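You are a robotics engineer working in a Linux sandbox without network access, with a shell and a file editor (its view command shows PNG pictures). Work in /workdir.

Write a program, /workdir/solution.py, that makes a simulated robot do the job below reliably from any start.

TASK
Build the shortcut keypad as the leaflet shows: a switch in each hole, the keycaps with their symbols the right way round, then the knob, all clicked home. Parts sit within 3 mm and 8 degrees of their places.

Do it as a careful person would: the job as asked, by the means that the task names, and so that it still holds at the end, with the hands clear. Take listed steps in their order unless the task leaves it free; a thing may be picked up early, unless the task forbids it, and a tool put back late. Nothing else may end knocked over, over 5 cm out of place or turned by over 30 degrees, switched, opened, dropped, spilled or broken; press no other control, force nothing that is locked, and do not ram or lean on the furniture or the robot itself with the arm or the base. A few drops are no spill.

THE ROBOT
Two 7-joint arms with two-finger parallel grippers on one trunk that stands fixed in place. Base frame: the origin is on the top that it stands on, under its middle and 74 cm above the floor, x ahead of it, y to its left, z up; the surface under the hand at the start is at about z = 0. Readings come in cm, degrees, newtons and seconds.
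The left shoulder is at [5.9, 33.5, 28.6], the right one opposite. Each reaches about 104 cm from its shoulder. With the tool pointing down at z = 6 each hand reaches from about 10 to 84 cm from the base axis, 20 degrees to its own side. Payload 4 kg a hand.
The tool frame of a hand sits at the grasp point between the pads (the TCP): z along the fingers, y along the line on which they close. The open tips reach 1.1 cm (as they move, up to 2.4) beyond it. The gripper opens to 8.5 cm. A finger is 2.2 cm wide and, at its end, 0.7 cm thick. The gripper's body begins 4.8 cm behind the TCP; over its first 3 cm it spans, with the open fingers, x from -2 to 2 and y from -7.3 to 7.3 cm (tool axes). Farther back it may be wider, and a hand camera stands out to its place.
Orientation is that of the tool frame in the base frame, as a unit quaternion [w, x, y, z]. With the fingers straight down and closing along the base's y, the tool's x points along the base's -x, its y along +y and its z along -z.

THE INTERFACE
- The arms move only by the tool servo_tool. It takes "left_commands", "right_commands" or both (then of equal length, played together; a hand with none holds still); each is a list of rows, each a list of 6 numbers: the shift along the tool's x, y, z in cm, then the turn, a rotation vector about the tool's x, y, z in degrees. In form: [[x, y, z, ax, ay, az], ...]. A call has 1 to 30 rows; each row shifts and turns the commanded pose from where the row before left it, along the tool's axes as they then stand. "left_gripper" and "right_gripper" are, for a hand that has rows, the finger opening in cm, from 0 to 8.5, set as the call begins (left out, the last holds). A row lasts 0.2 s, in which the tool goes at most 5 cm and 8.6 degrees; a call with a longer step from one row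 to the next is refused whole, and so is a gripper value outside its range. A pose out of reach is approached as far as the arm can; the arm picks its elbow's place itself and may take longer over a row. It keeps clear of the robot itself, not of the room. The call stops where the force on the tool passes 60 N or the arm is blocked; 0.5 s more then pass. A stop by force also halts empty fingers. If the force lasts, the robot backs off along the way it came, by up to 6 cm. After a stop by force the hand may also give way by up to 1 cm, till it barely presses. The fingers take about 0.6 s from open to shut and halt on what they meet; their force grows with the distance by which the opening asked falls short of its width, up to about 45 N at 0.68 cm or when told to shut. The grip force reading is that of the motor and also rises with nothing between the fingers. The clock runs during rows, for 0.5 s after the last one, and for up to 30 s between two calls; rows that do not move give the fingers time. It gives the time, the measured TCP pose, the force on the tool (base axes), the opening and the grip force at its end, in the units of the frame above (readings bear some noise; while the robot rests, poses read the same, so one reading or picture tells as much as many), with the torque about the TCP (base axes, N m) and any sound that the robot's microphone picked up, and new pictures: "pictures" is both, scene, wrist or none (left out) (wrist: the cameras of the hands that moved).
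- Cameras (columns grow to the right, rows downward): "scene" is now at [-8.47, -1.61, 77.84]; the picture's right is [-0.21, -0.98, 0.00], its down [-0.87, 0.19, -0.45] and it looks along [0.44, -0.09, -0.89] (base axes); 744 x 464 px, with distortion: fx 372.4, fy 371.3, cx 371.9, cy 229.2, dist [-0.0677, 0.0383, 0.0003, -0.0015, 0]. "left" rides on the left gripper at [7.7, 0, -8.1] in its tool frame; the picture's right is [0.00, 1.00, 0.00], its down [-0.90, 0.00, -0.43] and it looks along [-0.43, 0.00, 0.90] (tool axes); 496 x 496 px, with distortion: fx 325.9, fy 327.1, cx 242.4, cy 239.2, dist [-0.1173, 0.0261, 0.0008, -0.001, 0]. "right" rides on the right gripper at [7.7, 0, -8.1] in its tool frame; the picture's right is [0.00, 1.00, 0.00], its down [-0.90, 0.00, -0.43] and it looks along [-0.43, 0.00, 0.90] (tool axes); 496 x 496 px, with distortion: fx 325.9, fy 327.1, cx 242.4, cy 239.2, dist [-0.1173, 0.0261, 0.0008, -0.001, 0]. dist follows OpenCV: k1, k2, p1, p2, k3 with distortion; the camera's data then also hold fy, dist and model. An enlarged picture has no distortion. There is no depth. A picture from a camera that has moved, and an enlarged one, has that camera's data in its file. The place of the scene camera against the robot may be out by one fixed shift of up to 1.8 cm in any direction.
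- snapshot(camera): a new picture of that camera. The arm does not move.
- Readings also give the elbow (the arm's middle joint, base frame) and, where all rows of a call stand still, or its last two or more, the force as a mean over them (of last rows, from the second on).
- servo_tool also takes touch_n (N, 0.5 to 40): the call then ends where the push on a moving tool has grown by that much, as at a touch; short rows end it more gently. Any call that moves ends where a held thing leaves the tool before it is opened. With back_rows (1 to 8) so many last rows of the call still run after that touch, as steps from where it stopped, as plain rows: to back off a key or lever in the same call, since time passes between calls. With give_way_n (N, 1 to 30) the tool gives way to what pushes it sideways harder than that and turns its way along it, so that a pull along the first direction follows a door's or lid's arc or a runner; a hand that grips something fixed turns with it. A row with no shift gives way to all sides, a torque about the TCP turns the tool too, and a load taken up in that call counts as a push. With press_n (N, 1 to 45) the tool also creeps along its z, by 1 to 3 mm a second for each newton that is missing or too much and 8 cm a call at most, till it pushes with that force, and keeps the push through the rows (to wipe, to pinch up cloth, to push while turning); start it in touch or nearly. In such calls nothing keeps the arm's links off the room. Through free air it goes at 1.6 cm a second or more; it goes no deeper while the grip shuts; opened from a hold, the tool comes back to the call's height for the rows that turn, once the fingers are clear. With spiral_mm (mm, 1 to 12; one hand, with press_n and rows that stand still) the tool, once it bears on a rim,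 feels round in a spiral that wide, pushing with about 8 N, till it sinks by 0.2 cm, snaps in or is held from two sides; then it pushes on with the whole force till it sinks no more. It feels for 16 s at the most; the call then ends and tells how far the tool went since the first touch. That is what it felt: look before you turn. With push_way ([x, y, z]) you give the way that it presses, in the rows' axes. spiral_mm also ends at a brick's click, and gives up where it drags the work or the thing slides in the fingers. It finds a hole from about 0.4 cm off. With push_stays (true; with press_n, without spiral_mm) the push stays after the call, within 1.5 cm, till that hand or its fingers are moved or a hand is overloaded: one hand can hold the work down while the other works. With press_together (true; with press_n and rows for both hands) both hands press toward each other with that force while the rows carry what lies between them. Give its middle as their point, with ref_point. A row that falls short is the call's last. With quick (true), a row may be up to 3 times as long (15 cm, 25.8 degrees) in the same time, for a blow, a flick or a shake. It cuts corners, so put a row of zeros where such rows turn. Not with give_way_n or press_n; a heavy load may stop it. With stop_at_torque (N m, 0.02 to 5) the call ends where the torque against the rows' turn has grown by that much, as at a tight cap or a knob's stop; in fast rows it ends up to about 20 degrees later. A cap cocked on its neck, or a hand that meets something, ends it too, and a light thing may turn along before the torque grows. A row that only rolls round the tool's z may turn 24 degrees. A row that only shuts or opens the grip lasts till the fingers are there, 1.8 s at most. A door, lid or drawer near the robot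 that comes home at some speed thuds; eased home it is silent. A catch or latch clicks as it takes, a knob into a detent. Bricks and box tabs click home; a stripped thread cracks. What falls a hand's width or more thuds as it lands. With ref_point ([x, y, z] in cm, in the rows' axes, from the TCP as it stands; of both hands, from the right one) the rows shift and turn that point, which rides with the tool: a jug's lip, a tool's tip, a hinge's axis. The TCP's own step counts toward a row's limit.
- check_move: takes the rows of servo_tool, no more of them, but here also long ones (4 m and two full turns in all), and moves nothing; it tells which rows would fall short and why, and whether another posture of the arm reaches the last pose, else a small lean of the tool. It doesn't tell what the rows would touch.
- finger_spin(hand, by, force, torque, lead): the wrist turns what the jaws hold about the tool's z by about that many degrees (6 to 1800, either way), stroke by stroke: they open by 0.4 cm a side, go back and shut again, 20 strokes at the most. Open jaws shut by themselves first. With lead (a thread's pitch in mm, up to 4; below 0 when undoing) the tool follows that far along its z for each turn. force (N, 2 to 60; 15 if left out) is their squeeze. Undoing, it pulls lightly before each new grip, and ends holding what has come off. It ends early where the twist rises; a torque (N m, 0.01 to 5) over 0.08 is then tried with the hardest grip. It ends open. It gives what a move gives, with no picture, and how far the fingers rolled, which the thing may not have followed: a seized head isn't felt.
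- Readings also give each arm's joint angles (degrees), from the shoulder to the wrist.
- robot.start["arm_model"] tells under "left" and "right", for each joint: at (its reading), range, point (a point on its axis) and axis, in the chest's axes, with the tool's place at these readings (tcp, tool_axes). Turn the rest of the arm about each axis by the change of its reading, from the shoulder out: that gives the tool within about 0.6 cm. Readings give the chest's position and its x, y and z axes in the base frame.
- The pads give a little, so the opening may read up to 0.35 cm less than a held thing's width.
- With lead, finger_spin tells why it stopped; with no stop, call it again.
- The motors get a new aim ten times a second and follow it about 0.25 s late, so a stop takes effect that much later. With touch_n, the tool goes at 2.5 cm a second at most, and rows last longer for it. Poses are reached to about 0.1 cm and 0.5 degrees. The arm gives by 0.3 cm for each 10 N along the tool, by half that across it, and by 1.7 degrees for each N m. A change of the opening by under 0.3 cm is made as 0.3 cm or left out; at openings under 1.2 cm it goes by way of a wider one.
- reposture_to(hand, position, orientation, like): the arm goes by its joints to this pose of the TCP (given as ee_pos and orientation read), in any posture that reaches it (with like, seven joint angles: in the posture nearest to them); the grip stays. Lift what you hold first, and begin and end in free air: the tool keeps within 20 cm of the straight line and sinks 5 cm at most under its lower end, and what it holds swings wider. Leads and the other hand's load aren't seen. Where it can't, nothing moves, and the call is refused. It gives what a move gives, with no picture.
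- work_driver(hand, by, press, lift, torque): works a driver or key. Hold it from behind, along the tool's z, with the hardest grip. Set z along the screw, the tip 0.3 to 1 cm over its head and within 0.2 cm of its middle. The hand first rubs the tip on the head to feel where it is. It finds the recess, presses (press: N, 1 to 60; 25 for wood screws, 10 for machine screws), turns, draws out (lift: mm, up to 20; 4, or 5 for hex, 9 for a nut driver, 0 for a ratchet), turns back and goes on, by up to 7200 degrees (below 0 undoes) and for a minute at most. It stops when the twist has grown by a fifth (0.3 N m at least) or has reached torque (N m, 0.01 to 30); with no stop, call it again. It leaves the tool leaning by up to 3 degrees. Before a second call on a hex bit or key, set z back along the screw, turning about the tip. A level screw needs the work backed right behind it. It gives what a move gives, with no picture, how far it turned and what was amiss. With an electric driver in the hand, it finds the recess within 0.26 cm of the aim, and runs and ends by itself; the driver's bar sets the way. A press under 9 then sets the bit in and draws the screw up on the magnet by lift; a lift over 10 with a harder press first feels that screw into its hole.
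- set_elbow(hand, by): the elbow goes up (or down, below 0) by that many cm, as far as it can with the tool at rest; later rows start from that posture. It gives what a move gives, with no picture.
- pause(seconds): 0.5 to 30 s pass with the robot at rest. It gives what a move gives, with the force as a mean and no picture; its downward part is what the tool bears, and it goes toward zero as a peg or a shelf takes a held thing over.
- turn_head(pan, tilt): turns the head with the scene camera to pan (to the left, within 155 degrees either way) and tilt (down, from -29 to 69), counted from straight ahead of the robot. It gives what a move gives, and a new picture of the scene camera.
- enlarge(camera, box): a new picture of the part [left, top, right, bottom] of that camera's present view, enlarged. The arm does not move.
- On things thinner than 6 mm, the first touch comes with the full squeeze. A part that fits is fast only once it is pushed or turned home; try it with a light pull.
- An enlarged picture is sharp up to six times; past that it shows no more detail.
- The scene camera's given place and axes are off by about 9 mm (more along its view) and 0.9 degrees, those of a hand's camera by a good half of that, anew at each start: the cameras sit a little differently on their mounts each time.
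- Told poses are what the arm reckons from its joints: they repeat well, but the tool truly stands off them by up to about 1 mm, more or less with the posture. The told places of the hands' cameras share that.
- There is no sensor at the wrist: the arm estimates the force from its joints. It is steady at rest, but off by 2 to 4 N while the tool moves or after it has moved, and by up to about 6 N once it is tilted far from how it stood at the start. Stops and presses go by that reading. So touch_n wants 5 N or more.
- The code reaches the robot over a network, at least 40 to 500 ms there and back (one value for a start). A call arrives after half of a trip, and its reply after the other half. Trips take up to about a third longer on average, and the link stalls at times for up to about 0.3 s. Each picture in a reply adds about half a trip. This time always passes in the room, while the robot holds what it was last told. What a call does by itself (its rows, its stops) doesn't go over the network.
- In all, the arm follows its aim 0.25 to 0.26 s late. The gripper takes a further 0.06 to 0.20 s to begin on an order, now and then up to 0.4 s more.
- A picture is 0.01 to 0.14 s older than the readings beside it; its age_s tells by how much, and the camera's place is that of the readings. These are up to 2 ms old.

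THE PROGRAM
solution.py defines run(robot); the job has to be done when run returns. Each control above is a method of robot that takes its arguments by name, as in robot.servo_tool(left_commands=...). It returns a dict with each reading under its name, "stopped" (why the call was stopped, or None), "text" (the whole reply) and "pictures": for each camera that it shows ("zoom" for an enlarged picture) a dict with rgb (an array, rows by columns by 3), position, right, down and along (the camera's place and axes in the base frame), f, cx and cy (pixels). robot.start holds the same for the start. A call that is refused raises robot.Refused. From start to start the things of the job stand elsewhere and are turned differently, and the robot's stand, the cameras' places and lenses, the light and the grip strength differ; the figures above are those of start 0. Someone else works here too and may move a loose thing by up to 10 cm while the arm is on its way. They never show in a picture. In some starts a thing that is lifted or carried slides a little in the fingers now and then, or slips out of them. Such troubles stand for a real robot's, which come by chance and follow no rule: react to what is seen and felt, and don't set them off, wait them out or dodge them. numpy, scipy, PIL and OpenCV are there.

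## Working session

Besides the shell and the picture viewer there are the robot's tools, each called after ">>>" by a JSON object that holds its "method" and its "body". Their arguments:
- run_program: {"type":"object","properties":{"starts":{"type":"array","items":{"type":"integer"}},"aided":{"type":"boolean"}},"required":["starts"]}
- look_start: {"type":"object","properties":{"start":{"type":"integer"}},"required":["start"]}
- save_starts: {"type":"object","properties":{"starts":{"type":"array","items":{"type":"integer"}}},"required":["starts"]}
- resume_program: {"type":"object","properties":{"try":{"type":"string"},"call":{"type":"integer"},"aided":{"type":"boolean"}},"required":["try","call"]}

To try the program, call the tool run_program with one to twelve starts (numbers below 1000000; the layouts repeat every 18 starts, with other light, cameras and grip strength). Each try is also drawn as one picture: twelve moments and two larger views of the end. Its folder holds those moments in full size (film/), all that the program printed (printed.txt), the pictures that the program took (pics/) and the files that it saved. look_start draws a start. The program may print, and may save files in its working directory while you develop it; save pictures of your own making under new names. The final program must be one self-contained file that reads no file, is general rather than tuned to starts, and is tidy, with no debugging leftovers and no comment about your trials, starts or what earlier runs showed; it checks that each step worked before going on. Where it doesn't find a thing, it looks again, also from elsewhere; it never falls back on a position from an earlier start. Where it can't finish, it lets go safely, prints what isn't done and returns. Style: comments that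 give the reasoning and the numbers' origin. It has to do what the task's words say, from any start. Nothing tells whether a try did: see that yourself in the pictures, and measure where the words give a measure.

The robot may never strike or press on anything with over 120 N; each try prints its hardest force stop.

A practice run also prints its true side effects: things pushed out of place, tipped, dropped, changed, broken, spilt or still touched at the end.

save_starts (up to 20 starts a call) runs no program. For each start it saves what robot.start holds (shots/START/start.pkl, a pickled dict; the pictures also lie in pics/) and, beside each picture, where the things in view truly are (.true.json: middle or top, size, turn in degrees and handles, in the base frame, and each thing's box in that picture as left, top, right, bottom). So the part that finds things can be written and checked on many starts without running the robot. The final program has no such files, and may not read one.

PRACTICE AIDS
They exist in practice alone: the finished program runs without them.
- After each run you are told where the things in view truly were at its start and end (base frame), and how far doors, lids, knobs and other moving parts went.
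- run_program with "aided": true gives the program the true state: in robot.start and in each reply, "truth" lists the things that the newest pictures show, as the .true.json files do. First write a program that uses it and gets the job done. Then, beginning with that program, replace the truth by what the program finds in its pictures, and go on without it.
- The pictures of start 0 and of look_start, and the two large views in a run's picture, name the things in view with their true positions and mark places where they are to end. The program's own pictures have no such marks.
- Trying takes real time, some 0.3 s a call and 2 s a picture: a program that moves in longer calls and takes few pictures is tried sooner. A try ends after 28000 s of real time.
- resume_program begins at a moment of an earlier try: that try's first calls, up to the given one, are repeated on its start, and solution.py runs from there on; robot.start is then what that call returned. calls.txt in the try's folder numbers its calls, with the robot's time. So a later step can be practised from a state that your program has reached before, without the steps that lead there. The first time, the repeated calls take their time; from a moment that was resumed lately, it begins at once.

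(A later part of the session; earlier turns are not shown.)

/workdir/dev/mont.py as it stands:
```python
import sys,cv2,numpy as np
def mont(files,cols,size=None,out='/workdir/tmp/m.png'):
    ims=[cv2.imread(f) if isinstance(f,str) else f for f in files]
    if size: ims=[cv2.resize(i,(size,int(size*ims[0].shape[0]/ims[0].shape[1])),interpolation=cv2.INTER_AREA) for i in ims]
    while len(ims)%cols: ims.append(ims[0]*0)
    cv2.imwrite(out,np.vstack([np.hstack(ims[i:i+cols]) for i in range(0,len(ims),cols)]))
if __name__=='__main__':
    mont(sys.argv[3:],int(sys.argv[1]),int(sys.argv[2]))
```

```bash
cd /workdir && cp tmp/final_1.py solution.py; for r in 033_start1 033_start13; do grep -E "SWING|TIPPED|LOST|TROUBLE|  down|Error" runs/$r/log.txt | cut -c1-200; tail -8 runs/$r/log.txt | cut -c1-200; ls runs/$r/*.png; done; python dev/mont.py 8 240 runs/033_start1/s??_?.png runs/033_start13/s??_?.png
```

```text
  146  TROUBLE bearings again
  339  TIPPED 100
  381    down (36.67 -22.34 2.36 | -90.5 -129.9 0.2) part low 0.62 tip low -0.01 1.55 1.55 [0.7, -2.2, 2.8]
  390  SWING 1 from 100 tilts -40 50 -> (180, 0.7, array([-0.1, -1.9, -0.1]))
  436    down (44.33 -14.43 2.53 | 179.5 140.0 0.2) part low 0.43 tip low 0.01 1.55 1.55 [1.2, -0.7, 1.8]
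  444  SWING 2 from 180 tilts 50 -40 -> (78, 0.92, array([-0.5,  0.3,  0.1]))
  476    down (44.27 -14.31 2.52 | 179.3 140.1 -0.1) part low 0.52 tip low 0.0 1.55 1.55 [0.8, 0.5, 1.2]
  483  SWING 3 from 78 tilts 38 -40 -> (0, 0.85, array([-0.1,  0.2,  0. ]))
  522  TIPPED 101
  555    down (42.77 -16.36 2.36 | -90.6 -129.7 -0.3) part low 0.64 tip low -0.01 1.55 1.55 [-0.4, -1.7, 2.6]
  562  SWING 5 from 99 tilts -40 50 -> (179, 0.73, array([-0.2, -1.9, -0.1]))
  593    down (48.64 -3.72 2.53 | -90.5 140.1 -0.1) part low 0.55 tip low 0.01 1.55 1.55 [-0.2, -0.3, 0.9]
  601  SWING 6 from 180 tilts 50 -40 -> (137, 0.64, array([ 0.4, -1.2, -0.1]))
  632    down (38.36 -20.50 2.55 | 179.2 140.1 -0.2) part low 0.5 tip low 0.03 1.55 1.55 [1.1, -0.3, 0.9]
  639  SWING 7 from 179 tilts 50 -40 -> (102, 0.93, array([-1. , -0.4, -0. ]))
  681    down (36.75 -18.48 2.38 | 89.5 -130.3 -0.2) part low 0.59 tip low 0.01 1.55 1.55 [2.7, -0.2, 0.8]
  689  SWING 8 from 100 tilts -40 50 -> (101, 0.92, array([ 0.2,  1.9, -0.1]))
  726    down (24.65 -7.12 2.48 | 89.6 140.1 0.2) part low 0.36 tip low -0.04 1.55 1.55 [2.0, 2.0, 0.9]
  734  SWING 9 from 102 tilts 50 -40 -> (0, 0.86, array([ 0.3, -0.3, -0.1]))
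AttributeError: 'NoneType' object has no attribute 'arm'
    builder.build()
    ~~~~~~~~~~~~~^^
  File "solution.py", line 2171, in _build
    self.go(plan.arm,plan.lookout,plan.opening)
            ^^^^^^^^
AttributeError: 'NoneType' object has no attribute 'arm'

  744  END cpu 70.357285861
runs/033_start1/film.png
runs/033_start1/s01_a.png
runs/033_start1/s01_b.png
runs/033_start1/s01_c.png
runs/033_start1/s01_d.png
runs/033_start1/s02_a.png
runs/033_start1/s02_b.png
runs/033_start1/s02_c.png
runs/033_start1/s02_d.png
runs/033_start1/s03_a.png
runs/033_start1/s03_b.png
runs/033_start1/s03_c.png
runs/033_start1/s03_d.png
runs/033_start1/s05_a.png
runs/033_start1/s05_b.png
runs/033_start1/s05_c.png
runs/033_start1/s05_d.png
runs/033_start1/s06_a.png
runs/033_start1/s06_b.png
runs/033_start1/s06_c.png
runs/033_start1/s06_d.png
runs/033_start1/s07_a.png
runs/033_start1/s07_b.png
runs/033_start1/s07_c.png
runs/033_start1/s07_d.png
runs/033_start1/s08_a.png
runs/033_start1/s08_b.png
runs/033_start1/s08_c.png
runs/033_start1/s08_d.png
runs/033_start1/s09_a.png
runs/033_start1/s09_b.png
runs/033_start1/s09_c.png
runs/033_start1/s09_d.png
  196  TIPPED 100
  242    down (60.44 -8.26 2.34 | 84.0 -130.1 -0.3) part low 0.49 tip low -0.03 1.57 1.57 [1.5, -0.6, 1.0]
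  253  SWING 1 from 100 tilts -40 50 -> (0, 0.87, array([ 0.5,  0.1, -0. ]))
  297  TIPPED 99
  340    down (60.39 -8.18 2.35 | 84.1 -130.4 0.1) part low 0.5 tip low -0.02 1.57 1.57 [2.2, -1.6, -0.8]
  351  SWING 3 from 100 tilts -40 50 -> (0, 0.85, array([-0.1,  0.5, -0. ]))
  391  TIPPED 101
  430    down (60.42 -8.16 2.34 | 84.2 -130.1 0.2) part low 0.56 tip low -0.03 1.57 1.57 [1.1, 0.0, 0.8]
  440  SWING 5 from 100 tilts -40 50 -> (0, 0.87, array([-16. ,  11.8,  -0.1]))
  440  LOST
  411~   travel left (60.37 -8.27 6.22 | 84.1 -130.0 0.0) 1 [78.2, 55.4, 38.2, 92.4, -2.7, 69.0, 48.8]
  428~    sink 7 2.34 [1.0, 0.1, 1.0] stopped in row 17 (left hand): the force on the tool changed by as muc
  430    down (60.42 -8.16 2.34 | 84.2 -130.1 0.2) part low 0.56 tip low -0.03 1.57 1.57 [1.1, 0.0, 0.8]
  434~   travel left (60.20 -10.13 9.00 | 84.0 180.0 0.0) 1 [11.0, 60.8, -12.2, 72.6, -53.1, 50.8, 116.1]
  440  SWING 5 from 100 tilts -40 50 -> (0, 0.87, array([-16. ,  11.8,  -0.1]))
  440  LOST
  442~   travel left (45.00 43.00 38.00 | 180.0 180.0 0.0) 1 [42.6, 64.0, 19.7, 28.4, -17.7, 88.9, 62.7]
  446  END cpu 42.872825397
runs/033_start13/film.png
runs/033_start13/s01_a.png
runs/033_start13/s01_b.png
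runs/033_start13/s01_c.png
runs/033_start13/s01_d.png
runs/033_start13/s03_a.png
runs/033_start13/s03_b.png
runs/033_start13/s03_c.png
runs/033_start13/s03_d.png
runs/033_start13/s05_a.png
runs/033_start13/s05_b.png
runs/033_start13/s05_c.png
runs/033_start13/s05_d.png
```

View /workdir/tmp/m.png

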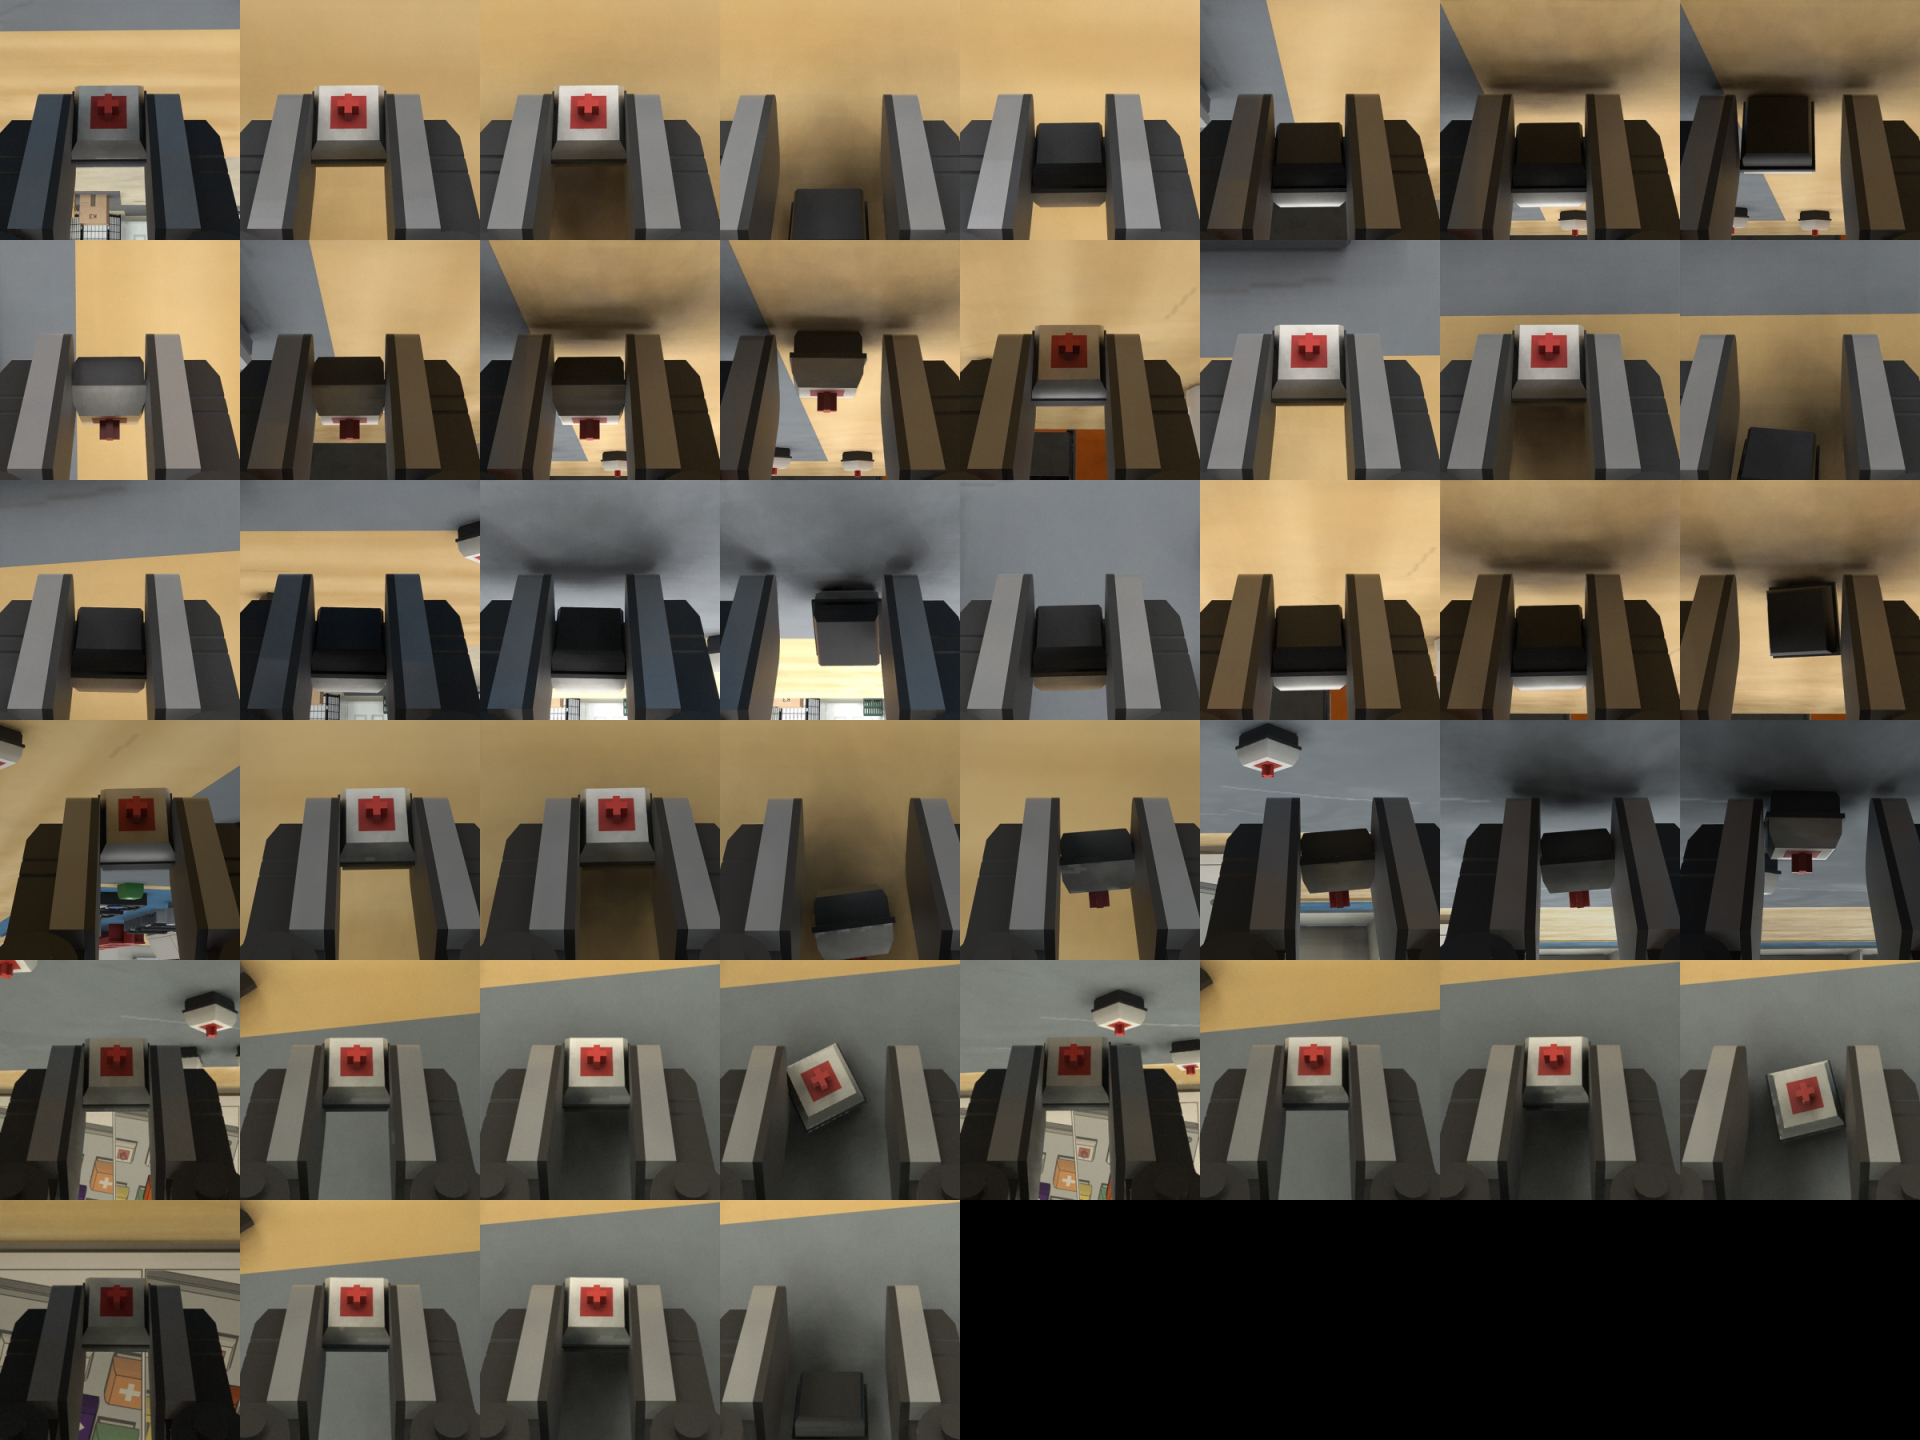

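```bash
cd /workdir && ls -la . src dev tmp | head -150 && cmp solution.py tmp/final_1.py && wc solution.py src/*
```

```text
.:
total 136
drwxr-xr-x   9 agent agent   4096 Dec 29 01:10 .
drwxr-xr-x  22 root  root    4096 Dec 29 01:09 ..
drwxr-xr-x   2 agent agent   4096 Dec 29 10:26 dev
drwxr-xr-x   2 agent agent   4096 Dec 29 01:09 pics
drwxr-xr-x 109 agent agent   4096 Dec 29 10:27 runs
drwxr-xr-x  20 agent agent   4096 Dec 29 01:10 shots
-rw-r--r--   1 agent agent 100902 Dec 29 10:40 solution.py
drwxr-xr-x   2 agent agent   4096 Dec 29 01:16 src
drwxr-xr-x   3 agent agent   4096 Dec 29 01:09 start0
drwxr-xr-x   5 agent agent   4096 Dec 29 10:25 tmp

dev:
total 184
drwxr-xr-x 2 agent agent 4096 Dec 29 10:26 .
drwxr-xr-x 9 agent agent 4096 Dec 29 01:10 ..
-rw-r--r-- 1 agent agent 5031 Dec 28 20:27 base.py
-rw-r--r-- 1 agent agent  355 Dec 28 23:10 brief.py
-rw-r--r-- 1 agent agent  952 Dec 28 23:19 build.py
-rw-r--r-- 1 agent agent  591 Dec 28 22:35 callof.py
-rw-r--r-- 1 agent agent  278 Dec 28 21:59 ed.py
-rw-r--r-- 1 agent agent 1095 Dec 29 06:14 ends.py
-rw-r--r-- 1 agent agent  989 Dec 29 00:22 fake.py
-rw-r--r-- 1 agent agent 1920 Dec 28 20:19 geo1.py
-rw-r--r-- 1 agent agent 3293 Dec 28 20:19 geo2.py
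-rw-r--r-- 1 agent agent 1964 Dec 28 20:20 geo3.py
-rw-r--r-- 1 agent agent 2244 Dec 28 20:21 geo4.py
-rw-r--r-- 1 agent agent 2289 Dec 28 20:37 geo5.py
-rw-r--r-- 1 agent agent 1133 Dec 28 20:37 geo6.py
-rw-r--r-- 1 agent agent 1964 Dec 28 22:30 held_set.py
-rw-r--r-- 1 agent agent  100 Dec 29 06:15 inject_deaf.py
-rw-r--r-- 1 agent agent  856 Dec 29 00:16 inject_drop.py
-rw-r--r-- 1 agent agent  794 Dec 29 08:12 inject_flip.py
-rw-r--r-- 1 agent agent  642 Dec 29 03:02 inject_green.py
-rw-r--r-- 1 agent agent 1241 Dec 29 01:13 inject_probe.py
-rw-r--r-- 1 agent agent 3082 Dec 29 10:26 inject_swing.py
-rw-r--r-- 1 agent agent  979 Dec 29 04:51 inject_wedge.py
-rw-r--r-- 1 agent agent 1520 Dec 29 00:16 kset.py
-rw-r--r-- 1 agent agent 1978 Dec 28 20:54 lib.py
-rw-r--r-- 1 agent agent  494 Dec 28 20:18 mont.py
-rw-r--r-- 1 agent agent  784 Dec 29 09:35 recal.py
-rw-r--r-- 1 agent agent  643 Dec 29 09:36 seq.py
-rw-r--r-- 1 agent agent  328 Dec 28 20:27 showlog.sh
-rw-r--r-- 1 agent agent 1483 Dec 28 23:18 stats.py
-rw-r--r-- 1 agent agent 1401 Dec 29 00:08 story.py
-rw-r--r-- 1 agent agent 1884 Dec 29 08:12 stray_set.py
-rw-r--r-- 1 agent agent 1388 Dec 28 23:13 survey_test.py
-rw-r--r-- 1 agent agent  610 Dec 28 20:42 t1.py
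-rw-r--r-- 1 agent agent  303 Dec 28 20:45 t1a.py
-rw-r--r-- 1 agent agent 1045 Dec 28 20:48 t2.py
-rw-r--r-- 1 agent agent  703 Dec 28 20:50 t3.py
-rw-r--r-- 1 agent agent  642 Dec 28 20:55 t4.py
-rw-r--r-- 1 agent agent 1754 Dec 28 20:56 t5.py
-rw-r--r-- 1 agent agent  292 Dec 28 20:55 t5b.py
-rw-r--r-- 1 agent agent  902 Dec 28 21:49 t6.py
-rw-r--r-- 1 agent agent 1504 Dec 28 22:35 t7.py
-rw-r--r-- 1 agent agent 1706 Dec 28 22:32 t8.py
-rw-r--r-- 1 agent agent  888 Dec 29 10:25 tipped_eval.py
-rw-r--r-- 1 agent agent 1059 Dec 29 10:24 tipped_set.py

src:
total 128
drwxr-xr-x 2 agent agent  4096 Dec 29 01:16 .
drwxr-xr-x 9 agent agent  4096 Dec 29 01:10 ..
-rw-r--r-- 1 agent agent  2820 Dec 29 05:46 10_head.py
-rw-r--r-- 1 agent agent 10611 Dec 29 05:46 20_shapes.py
-rw-r--r-- 1 agent agent 32356 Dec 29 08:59 30_vision.py
-rw-r--r-- 1 agent agent 13268 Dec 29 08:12 40_arm.py
-rw-r--r-- 1 agent agent 16658 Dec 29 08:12 50_job.py
-rw-r--r-- 1 agent agent 29480 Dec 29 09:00 60_build.py
-rw-r--r-- 1 agent agent   419 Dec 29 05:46 90_run.py

tmp:
total 21636
drwxr-xr-x 5 agent agent    4096 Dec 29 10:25 .
drwxr-xr-x 9 agent agent    4096 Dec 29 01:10 ..
-rw-r--r-- 1 agent agent       0 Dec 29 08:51 a.err
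-rw-r--r-- 1 agent agent    5357 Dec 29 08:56 a.txt
-rw-r--r-- 1 agent agent    8696 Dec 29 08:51 a1.txt
-rw-r--r-- 1 agent agent       0 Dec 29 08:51 b.err
-rw-r--r-- 1 agent agent    7063 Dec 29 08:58 b.txt
-rw-r--r-- 1 agent agent    8983 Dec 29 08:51 b1.txt
-rw-r--r-- 1 agent agent  607078 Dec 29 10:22 b910_right.png
-rw-r--r-- 1 agent agent  622081 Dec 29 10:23 b944_right.png
-rw-r--r-- 1 agent agent     871 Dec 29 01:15 c.py
-rw-r--r-- 1 agent agent  519278 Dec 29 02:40 chk.txt
-rw-r--r-- 1 agent agent     496 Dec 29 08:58 cmp.py
-rw-r--r-- 1 agent agent    1312 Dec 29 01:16 e.py
-rw-r--r-- 1 agent agent   15145 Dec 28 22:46 edit1.py
-rw-r--r-- 1 agent agent    1247 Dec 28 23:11 edit2.py
-rw-r--r-- 1 agent agent    1700 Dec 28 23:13 edit3.py
-rw-r--r-- 1 agent agent    9100 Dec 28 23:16 edit4.py
-rw-r--r-- 1 agent agent   22889 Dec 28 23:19 edit5.py
-rw-r--r-- 1 agent agent    3659 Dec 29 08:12 edit6.py
-rw-r--r-- 1 agent agent     464 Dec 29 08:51 edit7.py
-rw-r--r-- 1 agent agent     975 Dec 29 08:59 edit8.py
-rw-r--r-- 1 agent agent     370 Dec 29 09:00 edit9.py
-rw-r--r-- 1 agent agent    1245 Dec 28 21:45 exp_head.py
-rw-r--r-- 1 agent agent  623136 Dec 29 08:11 f.png
-rw-r--r-- 1 agent agent  100902 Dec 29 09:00 final_1.py
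-rw-r--r-- 1 agent agent     396 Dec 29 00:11 h.py
-rw-r--r-- 1 agent agent  118341 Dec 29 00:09 h0.png
-rw-r--r-- 1 agent agent  123227 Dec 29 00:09 h1.png
-rw-r--r-- 1 agent agent  111900 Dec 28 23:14 h10.png
-rw-r--r-- 1 agent agent  105916 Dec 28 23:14 h11.png
-rw-r--r-- 1 agent agent  103446 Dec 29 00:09 h2.png
-rw-r--r-- 1 agent agent  105540 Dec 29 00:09 h3.png
-rw-r--r-- 1 agent agent  161623 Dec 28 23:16 h371.png
-rw-r--r-- 1 agent agent  119424 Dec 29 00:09 h4.png
-rw-r--r-- 1 agent agent  212983 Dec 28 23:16 h408.png
-rw-r--r-- 1 agent agent  213122 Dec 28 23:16 h411.png
-rw-r--r-- 1 agent agent  187401 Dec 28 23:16 h414.png
-rw-r--r-- 1 agent agent  121509 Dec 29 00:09 h5.png
-rw-r--r-- 1 agent agent  101181 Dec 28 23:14 h6.png
-rw-r--r-- 1 agent agent   89055 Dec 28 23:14 h7.png
-rw-r--r-- 1 agent agent  108490 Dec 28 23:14 h8.png
-rw-r--r-- 1 agent agent  109110 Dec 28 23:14 h9.png
-rw-r--r-- 1 agent agent   37107 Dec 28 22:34 held.pkl
-rw-r--r-- 1 agent agent    1161 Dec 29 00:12 kt.py
-rw-r--r-- 1 agent agent    1018 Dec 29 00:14 kt2.py
-rw-r--r-- 1 agent agent 2828245 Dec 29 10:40 m.png
-rw-r--r-- 1 agent agent 1618641 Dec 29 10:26 m1.png
-rw-r--r-- 1 agent agent 2194490 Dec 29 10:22 m2.png
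-rw-r--r-- 1 agent agent     531 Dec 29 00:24 p.py
-rw-r--r-- 1 agent agent    2270 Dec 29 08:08 p9.pkl
-rw-r--r-- 1 agent agent     619 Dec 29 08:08 p9.py
-rw-r--r-- 1 agent agent     857 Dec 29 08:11 p9b.py
-rw-r--r-- 1 agent agent     387 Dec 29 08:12 p9c.py
-rw-r--r-- 1 agent agent 1038878 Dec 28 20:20 rect.png
-rw-r--r-- 1 agent agent     595 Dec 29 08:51 reset.py
-rw-r--r-- 1 agent agent 2047666 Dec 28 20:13 sc0.png
-rw-r--r-- 1 agent agent 2060182 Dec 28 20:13 sc1.png
-rw-r--r-- 1 agent agent 2038091 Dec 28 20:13 sc2.png
-rw-r--r-- 1 agent agent 2060869 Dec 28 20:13 sc3.png
-rw-r--r-- 1 agent agent 1082078 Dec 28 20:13 sc4.png
-rw-r--r-- 1 agent agent   37292 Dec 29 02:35 scenecal.pkl
-rw-r--r-- 1 agent agent    1317 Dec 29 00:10 side.py
-rw-r--r-- 1 agent agent   74179 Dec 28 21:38 sol_010.py
-rw-r--r-- 1 agent agent  103990 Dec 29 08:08 sol_drop.py
drwxr-xr-x 2 agent agent    4096 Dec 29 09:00 src_final_1
drwxr-xr-x 2 agent agent    4096 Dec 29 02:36 src_run021
drwxr-xr-x 2 agent agent    4096 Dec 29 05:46 src_run025
-rw-r--r-- 1 agent agent     987 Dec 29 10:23 t.py
-rw-r--r-- 1 agent agent     894 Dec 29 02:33 t1.py
-rw-r--r-- 1 agent agent    1153 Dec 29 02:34 t2.py
-rw-r--r-- 1 agent agent    1342 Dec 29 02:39 t3.py
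-rw-r--r-- 1 agent agent     566 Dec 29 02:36 t4.py
-rw-r--r-- 1 agent agent   13120 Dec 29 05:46 tidy1.py
-rw-r--r-- 1 agent agent    2239 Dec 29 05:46 tidy2.py
  2084  12539 100902 solution.py
    92    402   2820 src/10_head.py
   225   1407  10611 src/20_shapes.py
   619   4173  32356 src/30_vision.py
   269   1563  13268 src/40_arm.py
   344   1973  16658 src/50_job.py
   564   3405  29480 src/60_build.py
    12     43    419 src/90_run.py
  4209  25505 206514 total
```

```bash
cd /workdir && cmp solution.py tmp/final_1.py && echo same && cat src/10_head.py src/20_shapes.py
```

```text
same
"""Builds the shortcut keypad: nine switches, then nine keycaps, then the knob.

All things are known by their shape, so one small ray caster serves to recognise them, to
fit their edges to a picture and to keep the hands clear of them. The scene camera finds
things roughly; each hand's camera is calibrated on the keypad, and then measures every part
before it is gripped, and the held part and the keypad together before the two are joined.

Lengths are in cm, angles in degrees, forces in N. A pose is a 4 x 4 matrix, in the base frame
unless its name says otherwise.
"""
import contextlib
import copy
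import functools
import itertools
from dataclasses import dataclass

import cv2
import numpy as np
from scipy.optimize import least_squares, minimize
from scipy.spatial.transform import Rotation


# ------------------------------------------------------------------------------------ poses

def frame(position=(0, 0, 0), yaw=0.0, pitch=0.0, roll=0.0):
    """A pose that is turned about z by yaw, then about its own x by roll and y by pitch."""
    cz, cx, cy = np.cos(np.radians([yaw, roll, pitch]))
    sz, sx, sy = np.sin(np.radians([yaw, roll, pitch]))
    pose = np.eye(4)
    pose[:3, :3] = [[cz * cy - sz * sx * sy, -sz * cx, cz * sy + sz * sx * cy],
                    [sz * cy + cz * sx * sy, cz * cx, sz * sy - cz * sx * cy],
                    [-cx * sy, sx, cx * cy]]
    pose[:3, 3] = position
    return pose


def angles_of(pose):
    """The yaw, pitch and roll that frame() takes."""
    return np.degrees([np.arctan2(-pose[0, 1], pose[1, 1]), np.arctan2(-pose[2, 0], pose[2, 2]),
                       np.arcsin(np.clip(pose[2, 1], -1, 1))])


def yaw_of(pose):
    return angles_of(pose)[0]


def nudge(change):
    """The pose for six numbers: x, y, z, yaw, pitch, roll."""
    return frame(change[:3], *change[3:6])


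def shifted(pose, shift):
    return frame(shift) @ pose


def raised(pose, by):
    return shifted(pose, (0, 0, by))


def inverse(pose):
    back = np.eye(4)
    back[:3, :3] = pose[:3, :3].T
    back[:3, 3] = -pose[:3, :3].T @ pose[:3, 3]
    return back


def apply(pose, points):
    return np.asarray(points, float) @ pose[:3, :3].T + pose[:3, 3]


def unit(vectors):
    return vectors / (np.linalg.norm(vectors, axis=-1, keepdims=True) + 1e-12)


def wrap(angle, period=360.0):
    return (angle + period / 2) % period - period / 2


def apart(one, other):
    """The distance of two poses, as seen from above."""
    return float(np.linalg.norm(one[:2, 3] - other[:2, 3]))


def turn_between(one, other):
    """The rotation vector, in the axes of one, that turns it into the other."""
    return Rotation.from_matrix(one[:3, :3].T @ other[:3, :3]).as_rotvec(degrees=True)


def tilt_of(pose):
    return float(np.degrees(np.arccos(np.clip(pose[2, 2], -1, 1))))


# ----------------------------------------------------------------------------------- shapes

class Solid:
    """A convex solid of one colour, lofted through rings: (anticlockwise outline, height)."""

    def __init__(self, colour, *rings):
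        self.colour = np.array(colour, float) * np.ones(3)
        loops = np.array([np.c_[outline, np.full(len(outline), z)] for outline, z in rings])
        onward = np.roll(loops, -1, axis=1)
        sides = unit(np.cross(onward[:-1] - loops[:-1], loops[1:] - loops[:-1])).reshape(-1, 3)
        self.normals = np.vstack([[0, 0, -1], [0, 0, 1], sides])
        self.corners = loops.reshape(-1, 3)
        self.offsets = (self.corners @ self.normals.T).max(axis=0)
        around = np.stack([loops, onward], axis=2)
        upward = np.stack([loops[:-1], loops[1:]], axis=2)
        printed = rings[-1][1] - rings[0][1] < 0.02
        self.edges = around[-1] if printed else np.vstack([*around, *upward])

    def moved(self, shift):
        other = copy.copy(self)
        other.corners, other.edges = self.corners + shift, self.edges + shift
        other.offsets = self.offsets + self.normals @ shift
        return other

    def distance(self, points):
        """A lower bound of the distance of each point; below zero inside."""
        return (points @ self.normals.T - self.offsets).max(axis=-1)


def rectangle(x0, x1, y0, y1):
    (x0, x1), (y0, y1) = sorted((x0, x1)), sorted((y0, y1))
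    return np.array([[x0, y0], [x1, y0], [x1, y1], [x0, y1]], float)


def oblong(half_x, half_y):
    return rectangle(-half_x, half_x, -half_y, half_y)


def square(half):
    return oblong(half, half)


def disc(radius, sides=24):
    angle = np.arange(sides) * 2 * np.pi / sides
    return radius * np.c_[np.cos(angle), np.sin(angle)]


def prism(colour, outline, bottom, top):
    return Solid(colour, (outline, bottom), (outline, top))


def printed_on(colour, outline, height):
    return prism(colour, np.array(outline, float), height, height + 0.003)


def edge_points(shape, spacing, ends=False):
    """Points along all edges of a shape (a list of solids), and the edge's direction at each."""
    points, directions = [], []
    for start, end in np.vstack([solid.edges for solid in shape]):
        count = int(np.linalg.norm(end - start) / spacing + 0.5)
        at = np.linspace(0, 1, count + 2) if ends else (np.arange(count) + 0.5) / max(count, 1)
        points.append(start + at[:, None] * (end - start))
        directions.append(np.tile(unit(end - start), (len(at), 1)))
    return np.vstack(points), np.vstack(directions)


def cast(bodies, eye, targets):
    """What the rays from the eye through the targets meet first among bodies: (shape, pose).

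    Gives for each ray the index of the body (-1 for none), its colour and normal there, and
    the distance as a share of that to the target.
    """
    rays = targets - eye
    nearness = np.zeros(len(rays))
    which = np.full(len(rays), -1)
    colour, normal = np.zeros((2, len(rays), 3))
    for index, (shape, pose) in enumerate(bodies):
        origin = apply(inverse(pose), eye)
        local = (rays @ pose[:3, :3]).T
        for solid in shape:
            room = solid.offsets - solid.normals @ origin
            facing = np.flatnonzero(room < 0)
            if len(facing) in (0, len(room)):
                continue
            # One over the distance at which each ray crosses each face's plane.
            crossing = (solid.normals / (room[:, None] + 1e-12)) @ local
            entry = crossing[facing].min(axis=0)
            hit = np.flatnonzero(entry > np.maximum(crossing[room >= 0].max(axis=0), nearness))
            face = facing[crossing[facing][:, hit].argmin(axis=0)]
            nearness[hit], which[hit], colour[hit] = entry[hit], index, solid.colour
            normal[hit] = solid.normals[face] @ pose[:3, :3].T
    return which, colour, normal, 1 / np.maximum(nearness, 1e-6)


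# ------------------------------------------------------------------------------- the things
# Sizes were measured in enlarged pictures from several sides, to about 0.01 cm. Colours are
# relative to the white of the symbols. Each part stands on z = 0 of its own frame.

WHITE, BLACK, STEM_RED = 0.97, 0.2, (0.78, 0.26, 0.25)
PLATE_GREY = np.array([0.73, 0.76, 0.78])


@dataclass(eq=False)
class Kind:
    """A kind of part."""
    name: str
    shape: list
    symmetry: int       # in so many turns about its axis it looks the same
    width: float        # between the pads
    height: float
    grip: float         # height of the fingertips, so that the pads lie on its straight sides
    grip_range: tuple   # heights of the fingertips with which it can still be put in
    meets: float        # height of its foot over the plate where it meets its hole or post
    seat: float         # and where it is home
    rests: tuple        # other tilts at which it can lie on a flat top


def keycap(name, colour, symmetry, *symbol, ink=WHITE):
    """The symbol is drawn as it stands on the finished keypad, seen from above."""
    shape = [Solid(colour, (square(0.9), 0), (square(0.9), 0.4), (square(0.748), 1.265))]
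    shape += [printed_on(ink, outline, 1.265) for outline in symbol]
    shape += [printed_on(0.6 * np.array(colour), square(0.25), -0.003)]
    return Kind(name + " keycap", shape, symmetry, width=1.8, height=1.265, grip=0.08,
                grip_range=(-0.55, 0.5), meets=1.03, seat=0.66, rests=(100, 180))


ARROW = (np.array([[-0.47, -0.025], [0.47, -0.025], [0, 0.49]]),
         rectangle(-0.15, 0.15, -0.46, -0.02))
CAPS = [
    keycap("red", (0.73, 0.21, 0.20), 4, disc(0.4)),
    keycap("green", (0.26, 0.53, 0.30), 1, [[-0.305, -0.43], [0.44, 0], [-0.305, 0.43]]),
    keycap("yellow", (0.95, 0.82, 0.20), 2, rectangle(-0.34, -0.1, -0.39, 0.39),
           rectangle(0.1, 0.34, -0.39, 0.39), ink=BLACK),
    keycap("black", (BLACK,) * 3, 4, square(0.35)),
    keycap("blue", (0.21, 0.37, 0.68), 1, *ARROW),
    keycap("white", (WHITE,) * 3, 2, oblong(0.43, 0.122), ink=BLACK),
    keycap("orange", (0.91, 0.49, 0.20), 4, oblong(0.435, 0.125), oblong(0.125, 0.435)),
    keycap("purple", (0.41, 0.29, 0.59), 4, disc(0.49, 4)),
    keycap("teal", (0.21, 0.54, 0.56), 1, *[-outline for outline in ARROW]),
]
# The pads' flat faces begin 0.12 cm above the fingertips. A switch is gripped between its
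# flange and its sloping top, from which a hard grip would squeeze it out.
SWITCH = Kind("switch", [
    Solid(0.24, (square(0.63), 0), (square(0.7), 0.08), (square(0.7), 0.5)),
    prism(0.24, square(0.78), 0.5, 0.59),
    Solid(WHITE, (square(0.724), 0.59), (square(0.724), 0.88), (square(0.594), 1.14)),
    printed_on(STEM_RED, square(0.354), 1.14),
    prism(STEM_RED, oblong(0.204, 0.069), 1.14, 1.534),
    prism(STEM_RED, oblong(0.069, 0.204), 1.14, 1.534),
], 4, width=1.45, height=1.53, grip=0.58, grip_range=(0.45, 0.95), meets=0.0, seat=-0.5,
    rests=(79, 99, 137, 180))
KNOB = Kind("knob", [
    Solid(BLACK, (disc(1.0), 0), (disc(1.0), 1.6), (disc(0.9), 1.7)),
    printed_on((0.77, 0.81, 0.83), disc(0.8), 1.7),
    printed_on(0.1, disc(0.31, 12), -0.003),
], 360, width=2.0, height=1.7, grip=0.45, grip_range=(-0.2, 1.3), meets=1.3, seat=0.3,
    rests=(90, 180))
KINDS = [SWITCH, *CAPS, KNOB]

# The keypad's frame lies in the middle of its plate, x to the right and y up as in the
# leaflet's view "from above", which has the row of five on top and the knob below right.
PLATE_HEIGHT = 1.6
PLATE_HALF = (7.2, 4.2)
HOLES = [(2.4 * column, 1.7) for column in range(-2, 3)]
HOLES += [(2.4 * column, -1.7) for column in range(-2, 2)]
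SHAFT = (5.3, -1.7)
SCREWS = square(1) * (6.6, 3.6)
CASE = prism(0.3, oblong(7.1, 4.1), -PLATE_HEIGHT, -0.55)
PLATE = [prism(PLATE_GREY, oblong(*PLATE_HALF), -0.55, 0),
         *[printed_on(0.28, disc(0.215, 12) + screw, 0) for screw in SCREWS]]
PLATE_FITTINGS = [*[printed_on((0.18, 0.31, 0.25), square(0.75) + hole, 0) for hole in HOLES],
                  prism(0.7, disc(0.55, 6) + SHAFT, 0, 0.3),
                  prism(0.7, disc(0.3, 12) + SHAFT, 0.3, 1.3)]
# The leaflet's steps in their order: the switches of the row of five and of the row of four,
# the keycaps in reading order, the knob.
STEPS = [(SWITCH, hole) for hole in HOLES] + list(zip(CAPS, HOLES)) + [(KNOB, SHAFT)]

# The leaflet, an A3 sheet, leans back on its stand. Its frame lies in the middle of its lower
# edge, x along that edge and y up the sheet.
SHEET_WIDTH, SHEET_HEIGHT, SHEET_LEAN = 42.0, 29.7, 30.0


def leaflet_print():
    """The leaflet's light and dark in cells of 0.25 cm: title, numbers and ten drawings."""
    marks = [(1.0, 12.3, 0.5, 2.6, 0.55)]
    spans = [(8.9, 13.1)] * 4 + [(9.5, 15.9)] + [(20.8, 28.4)] * 3 + [(21.0, 25.4)] * 2
    greys = [0.45, 0.75, 0.75, 0.75, 0.72, 0.72, 0.7, 0.7, 0.5, 0.5]
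    for panel, (span, grey) in enumerate(zip(spans, greys)):
        left, top = 0.7 + 8.15 * (panel % 5), 3.0 + 13.3 * (panel // 5)
        marks.append((left + 0.4, left + 7.7, *span, grey))
        if panel < 8:
            marks.append((left, left + 1.4, top, top + 2.4, 0.4))
            marks.append((left + 4.8, left + 7.7, top, top + 2.4, 0.7))
    sheet = np.ones((int(4 * SHEET_HEIGHT), int(4 * SHEET_WIDTH)), np.float32)
    for *box, grey in marks:
        left, right, top, bottom = (round(4 * value) for value in box)
        sheet[top:bottom, left:right] = grey
    return sheet


def fingertip(gap):
    """How far the tips reach beyond the TCP at an opening; measured against the bench."""
    return float(np.interp(gap, (0, 2.0, 2.6, 3.5, 6.0, 8.5), (2.34, 2.34, 2.32, 2.24, 1.85, 1.1)))


def finger_shape(gap):
    """Pads, finger joints and links in the tool frame, as the hand's camera shows them."""
    tip, shape = fingertip(gap), []
    for side in (-1, 1):
        def ring(half_x, inner, outer, z):
            return rectangle(-half_x, half_x, side * inner, side * outer), z
        pad = gap / 2 + 0.02
        shape += [prism(BLACK, ring(1.12, pad, pad + 0.75, 0)[0], tip - 3.9, tip),
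                  Solid(BLACK, ring(0.8, pad + 0.1, pad + 2.3, tip - 3.9),
                        ring(0.8, pad + 0.1, pad + 1.4, tip - 1.2)),
                  Solid(BLACK, ring(2.0, 0.3, 7.3, -8.0), ring(2.0, pad * 0.5, pad + 4.6, -4.0),
                        ring(2.0, pad, pad + 2.9, tip - 3.6))]
    return shape


# The gripper's body, the wrist and the camera, in the tool frame. The wrist is 9.2 cm thick.
WRIST_SHAPE = [prism(WHITE, disc(4.7, 12), -36, -8), prism(BLACK, oblong(3.0, 4.3), -8, -4.8),
               prism(WHITE, rectangle(0, 9.7, -4.6, 4.6), -18, -7.2)]
```

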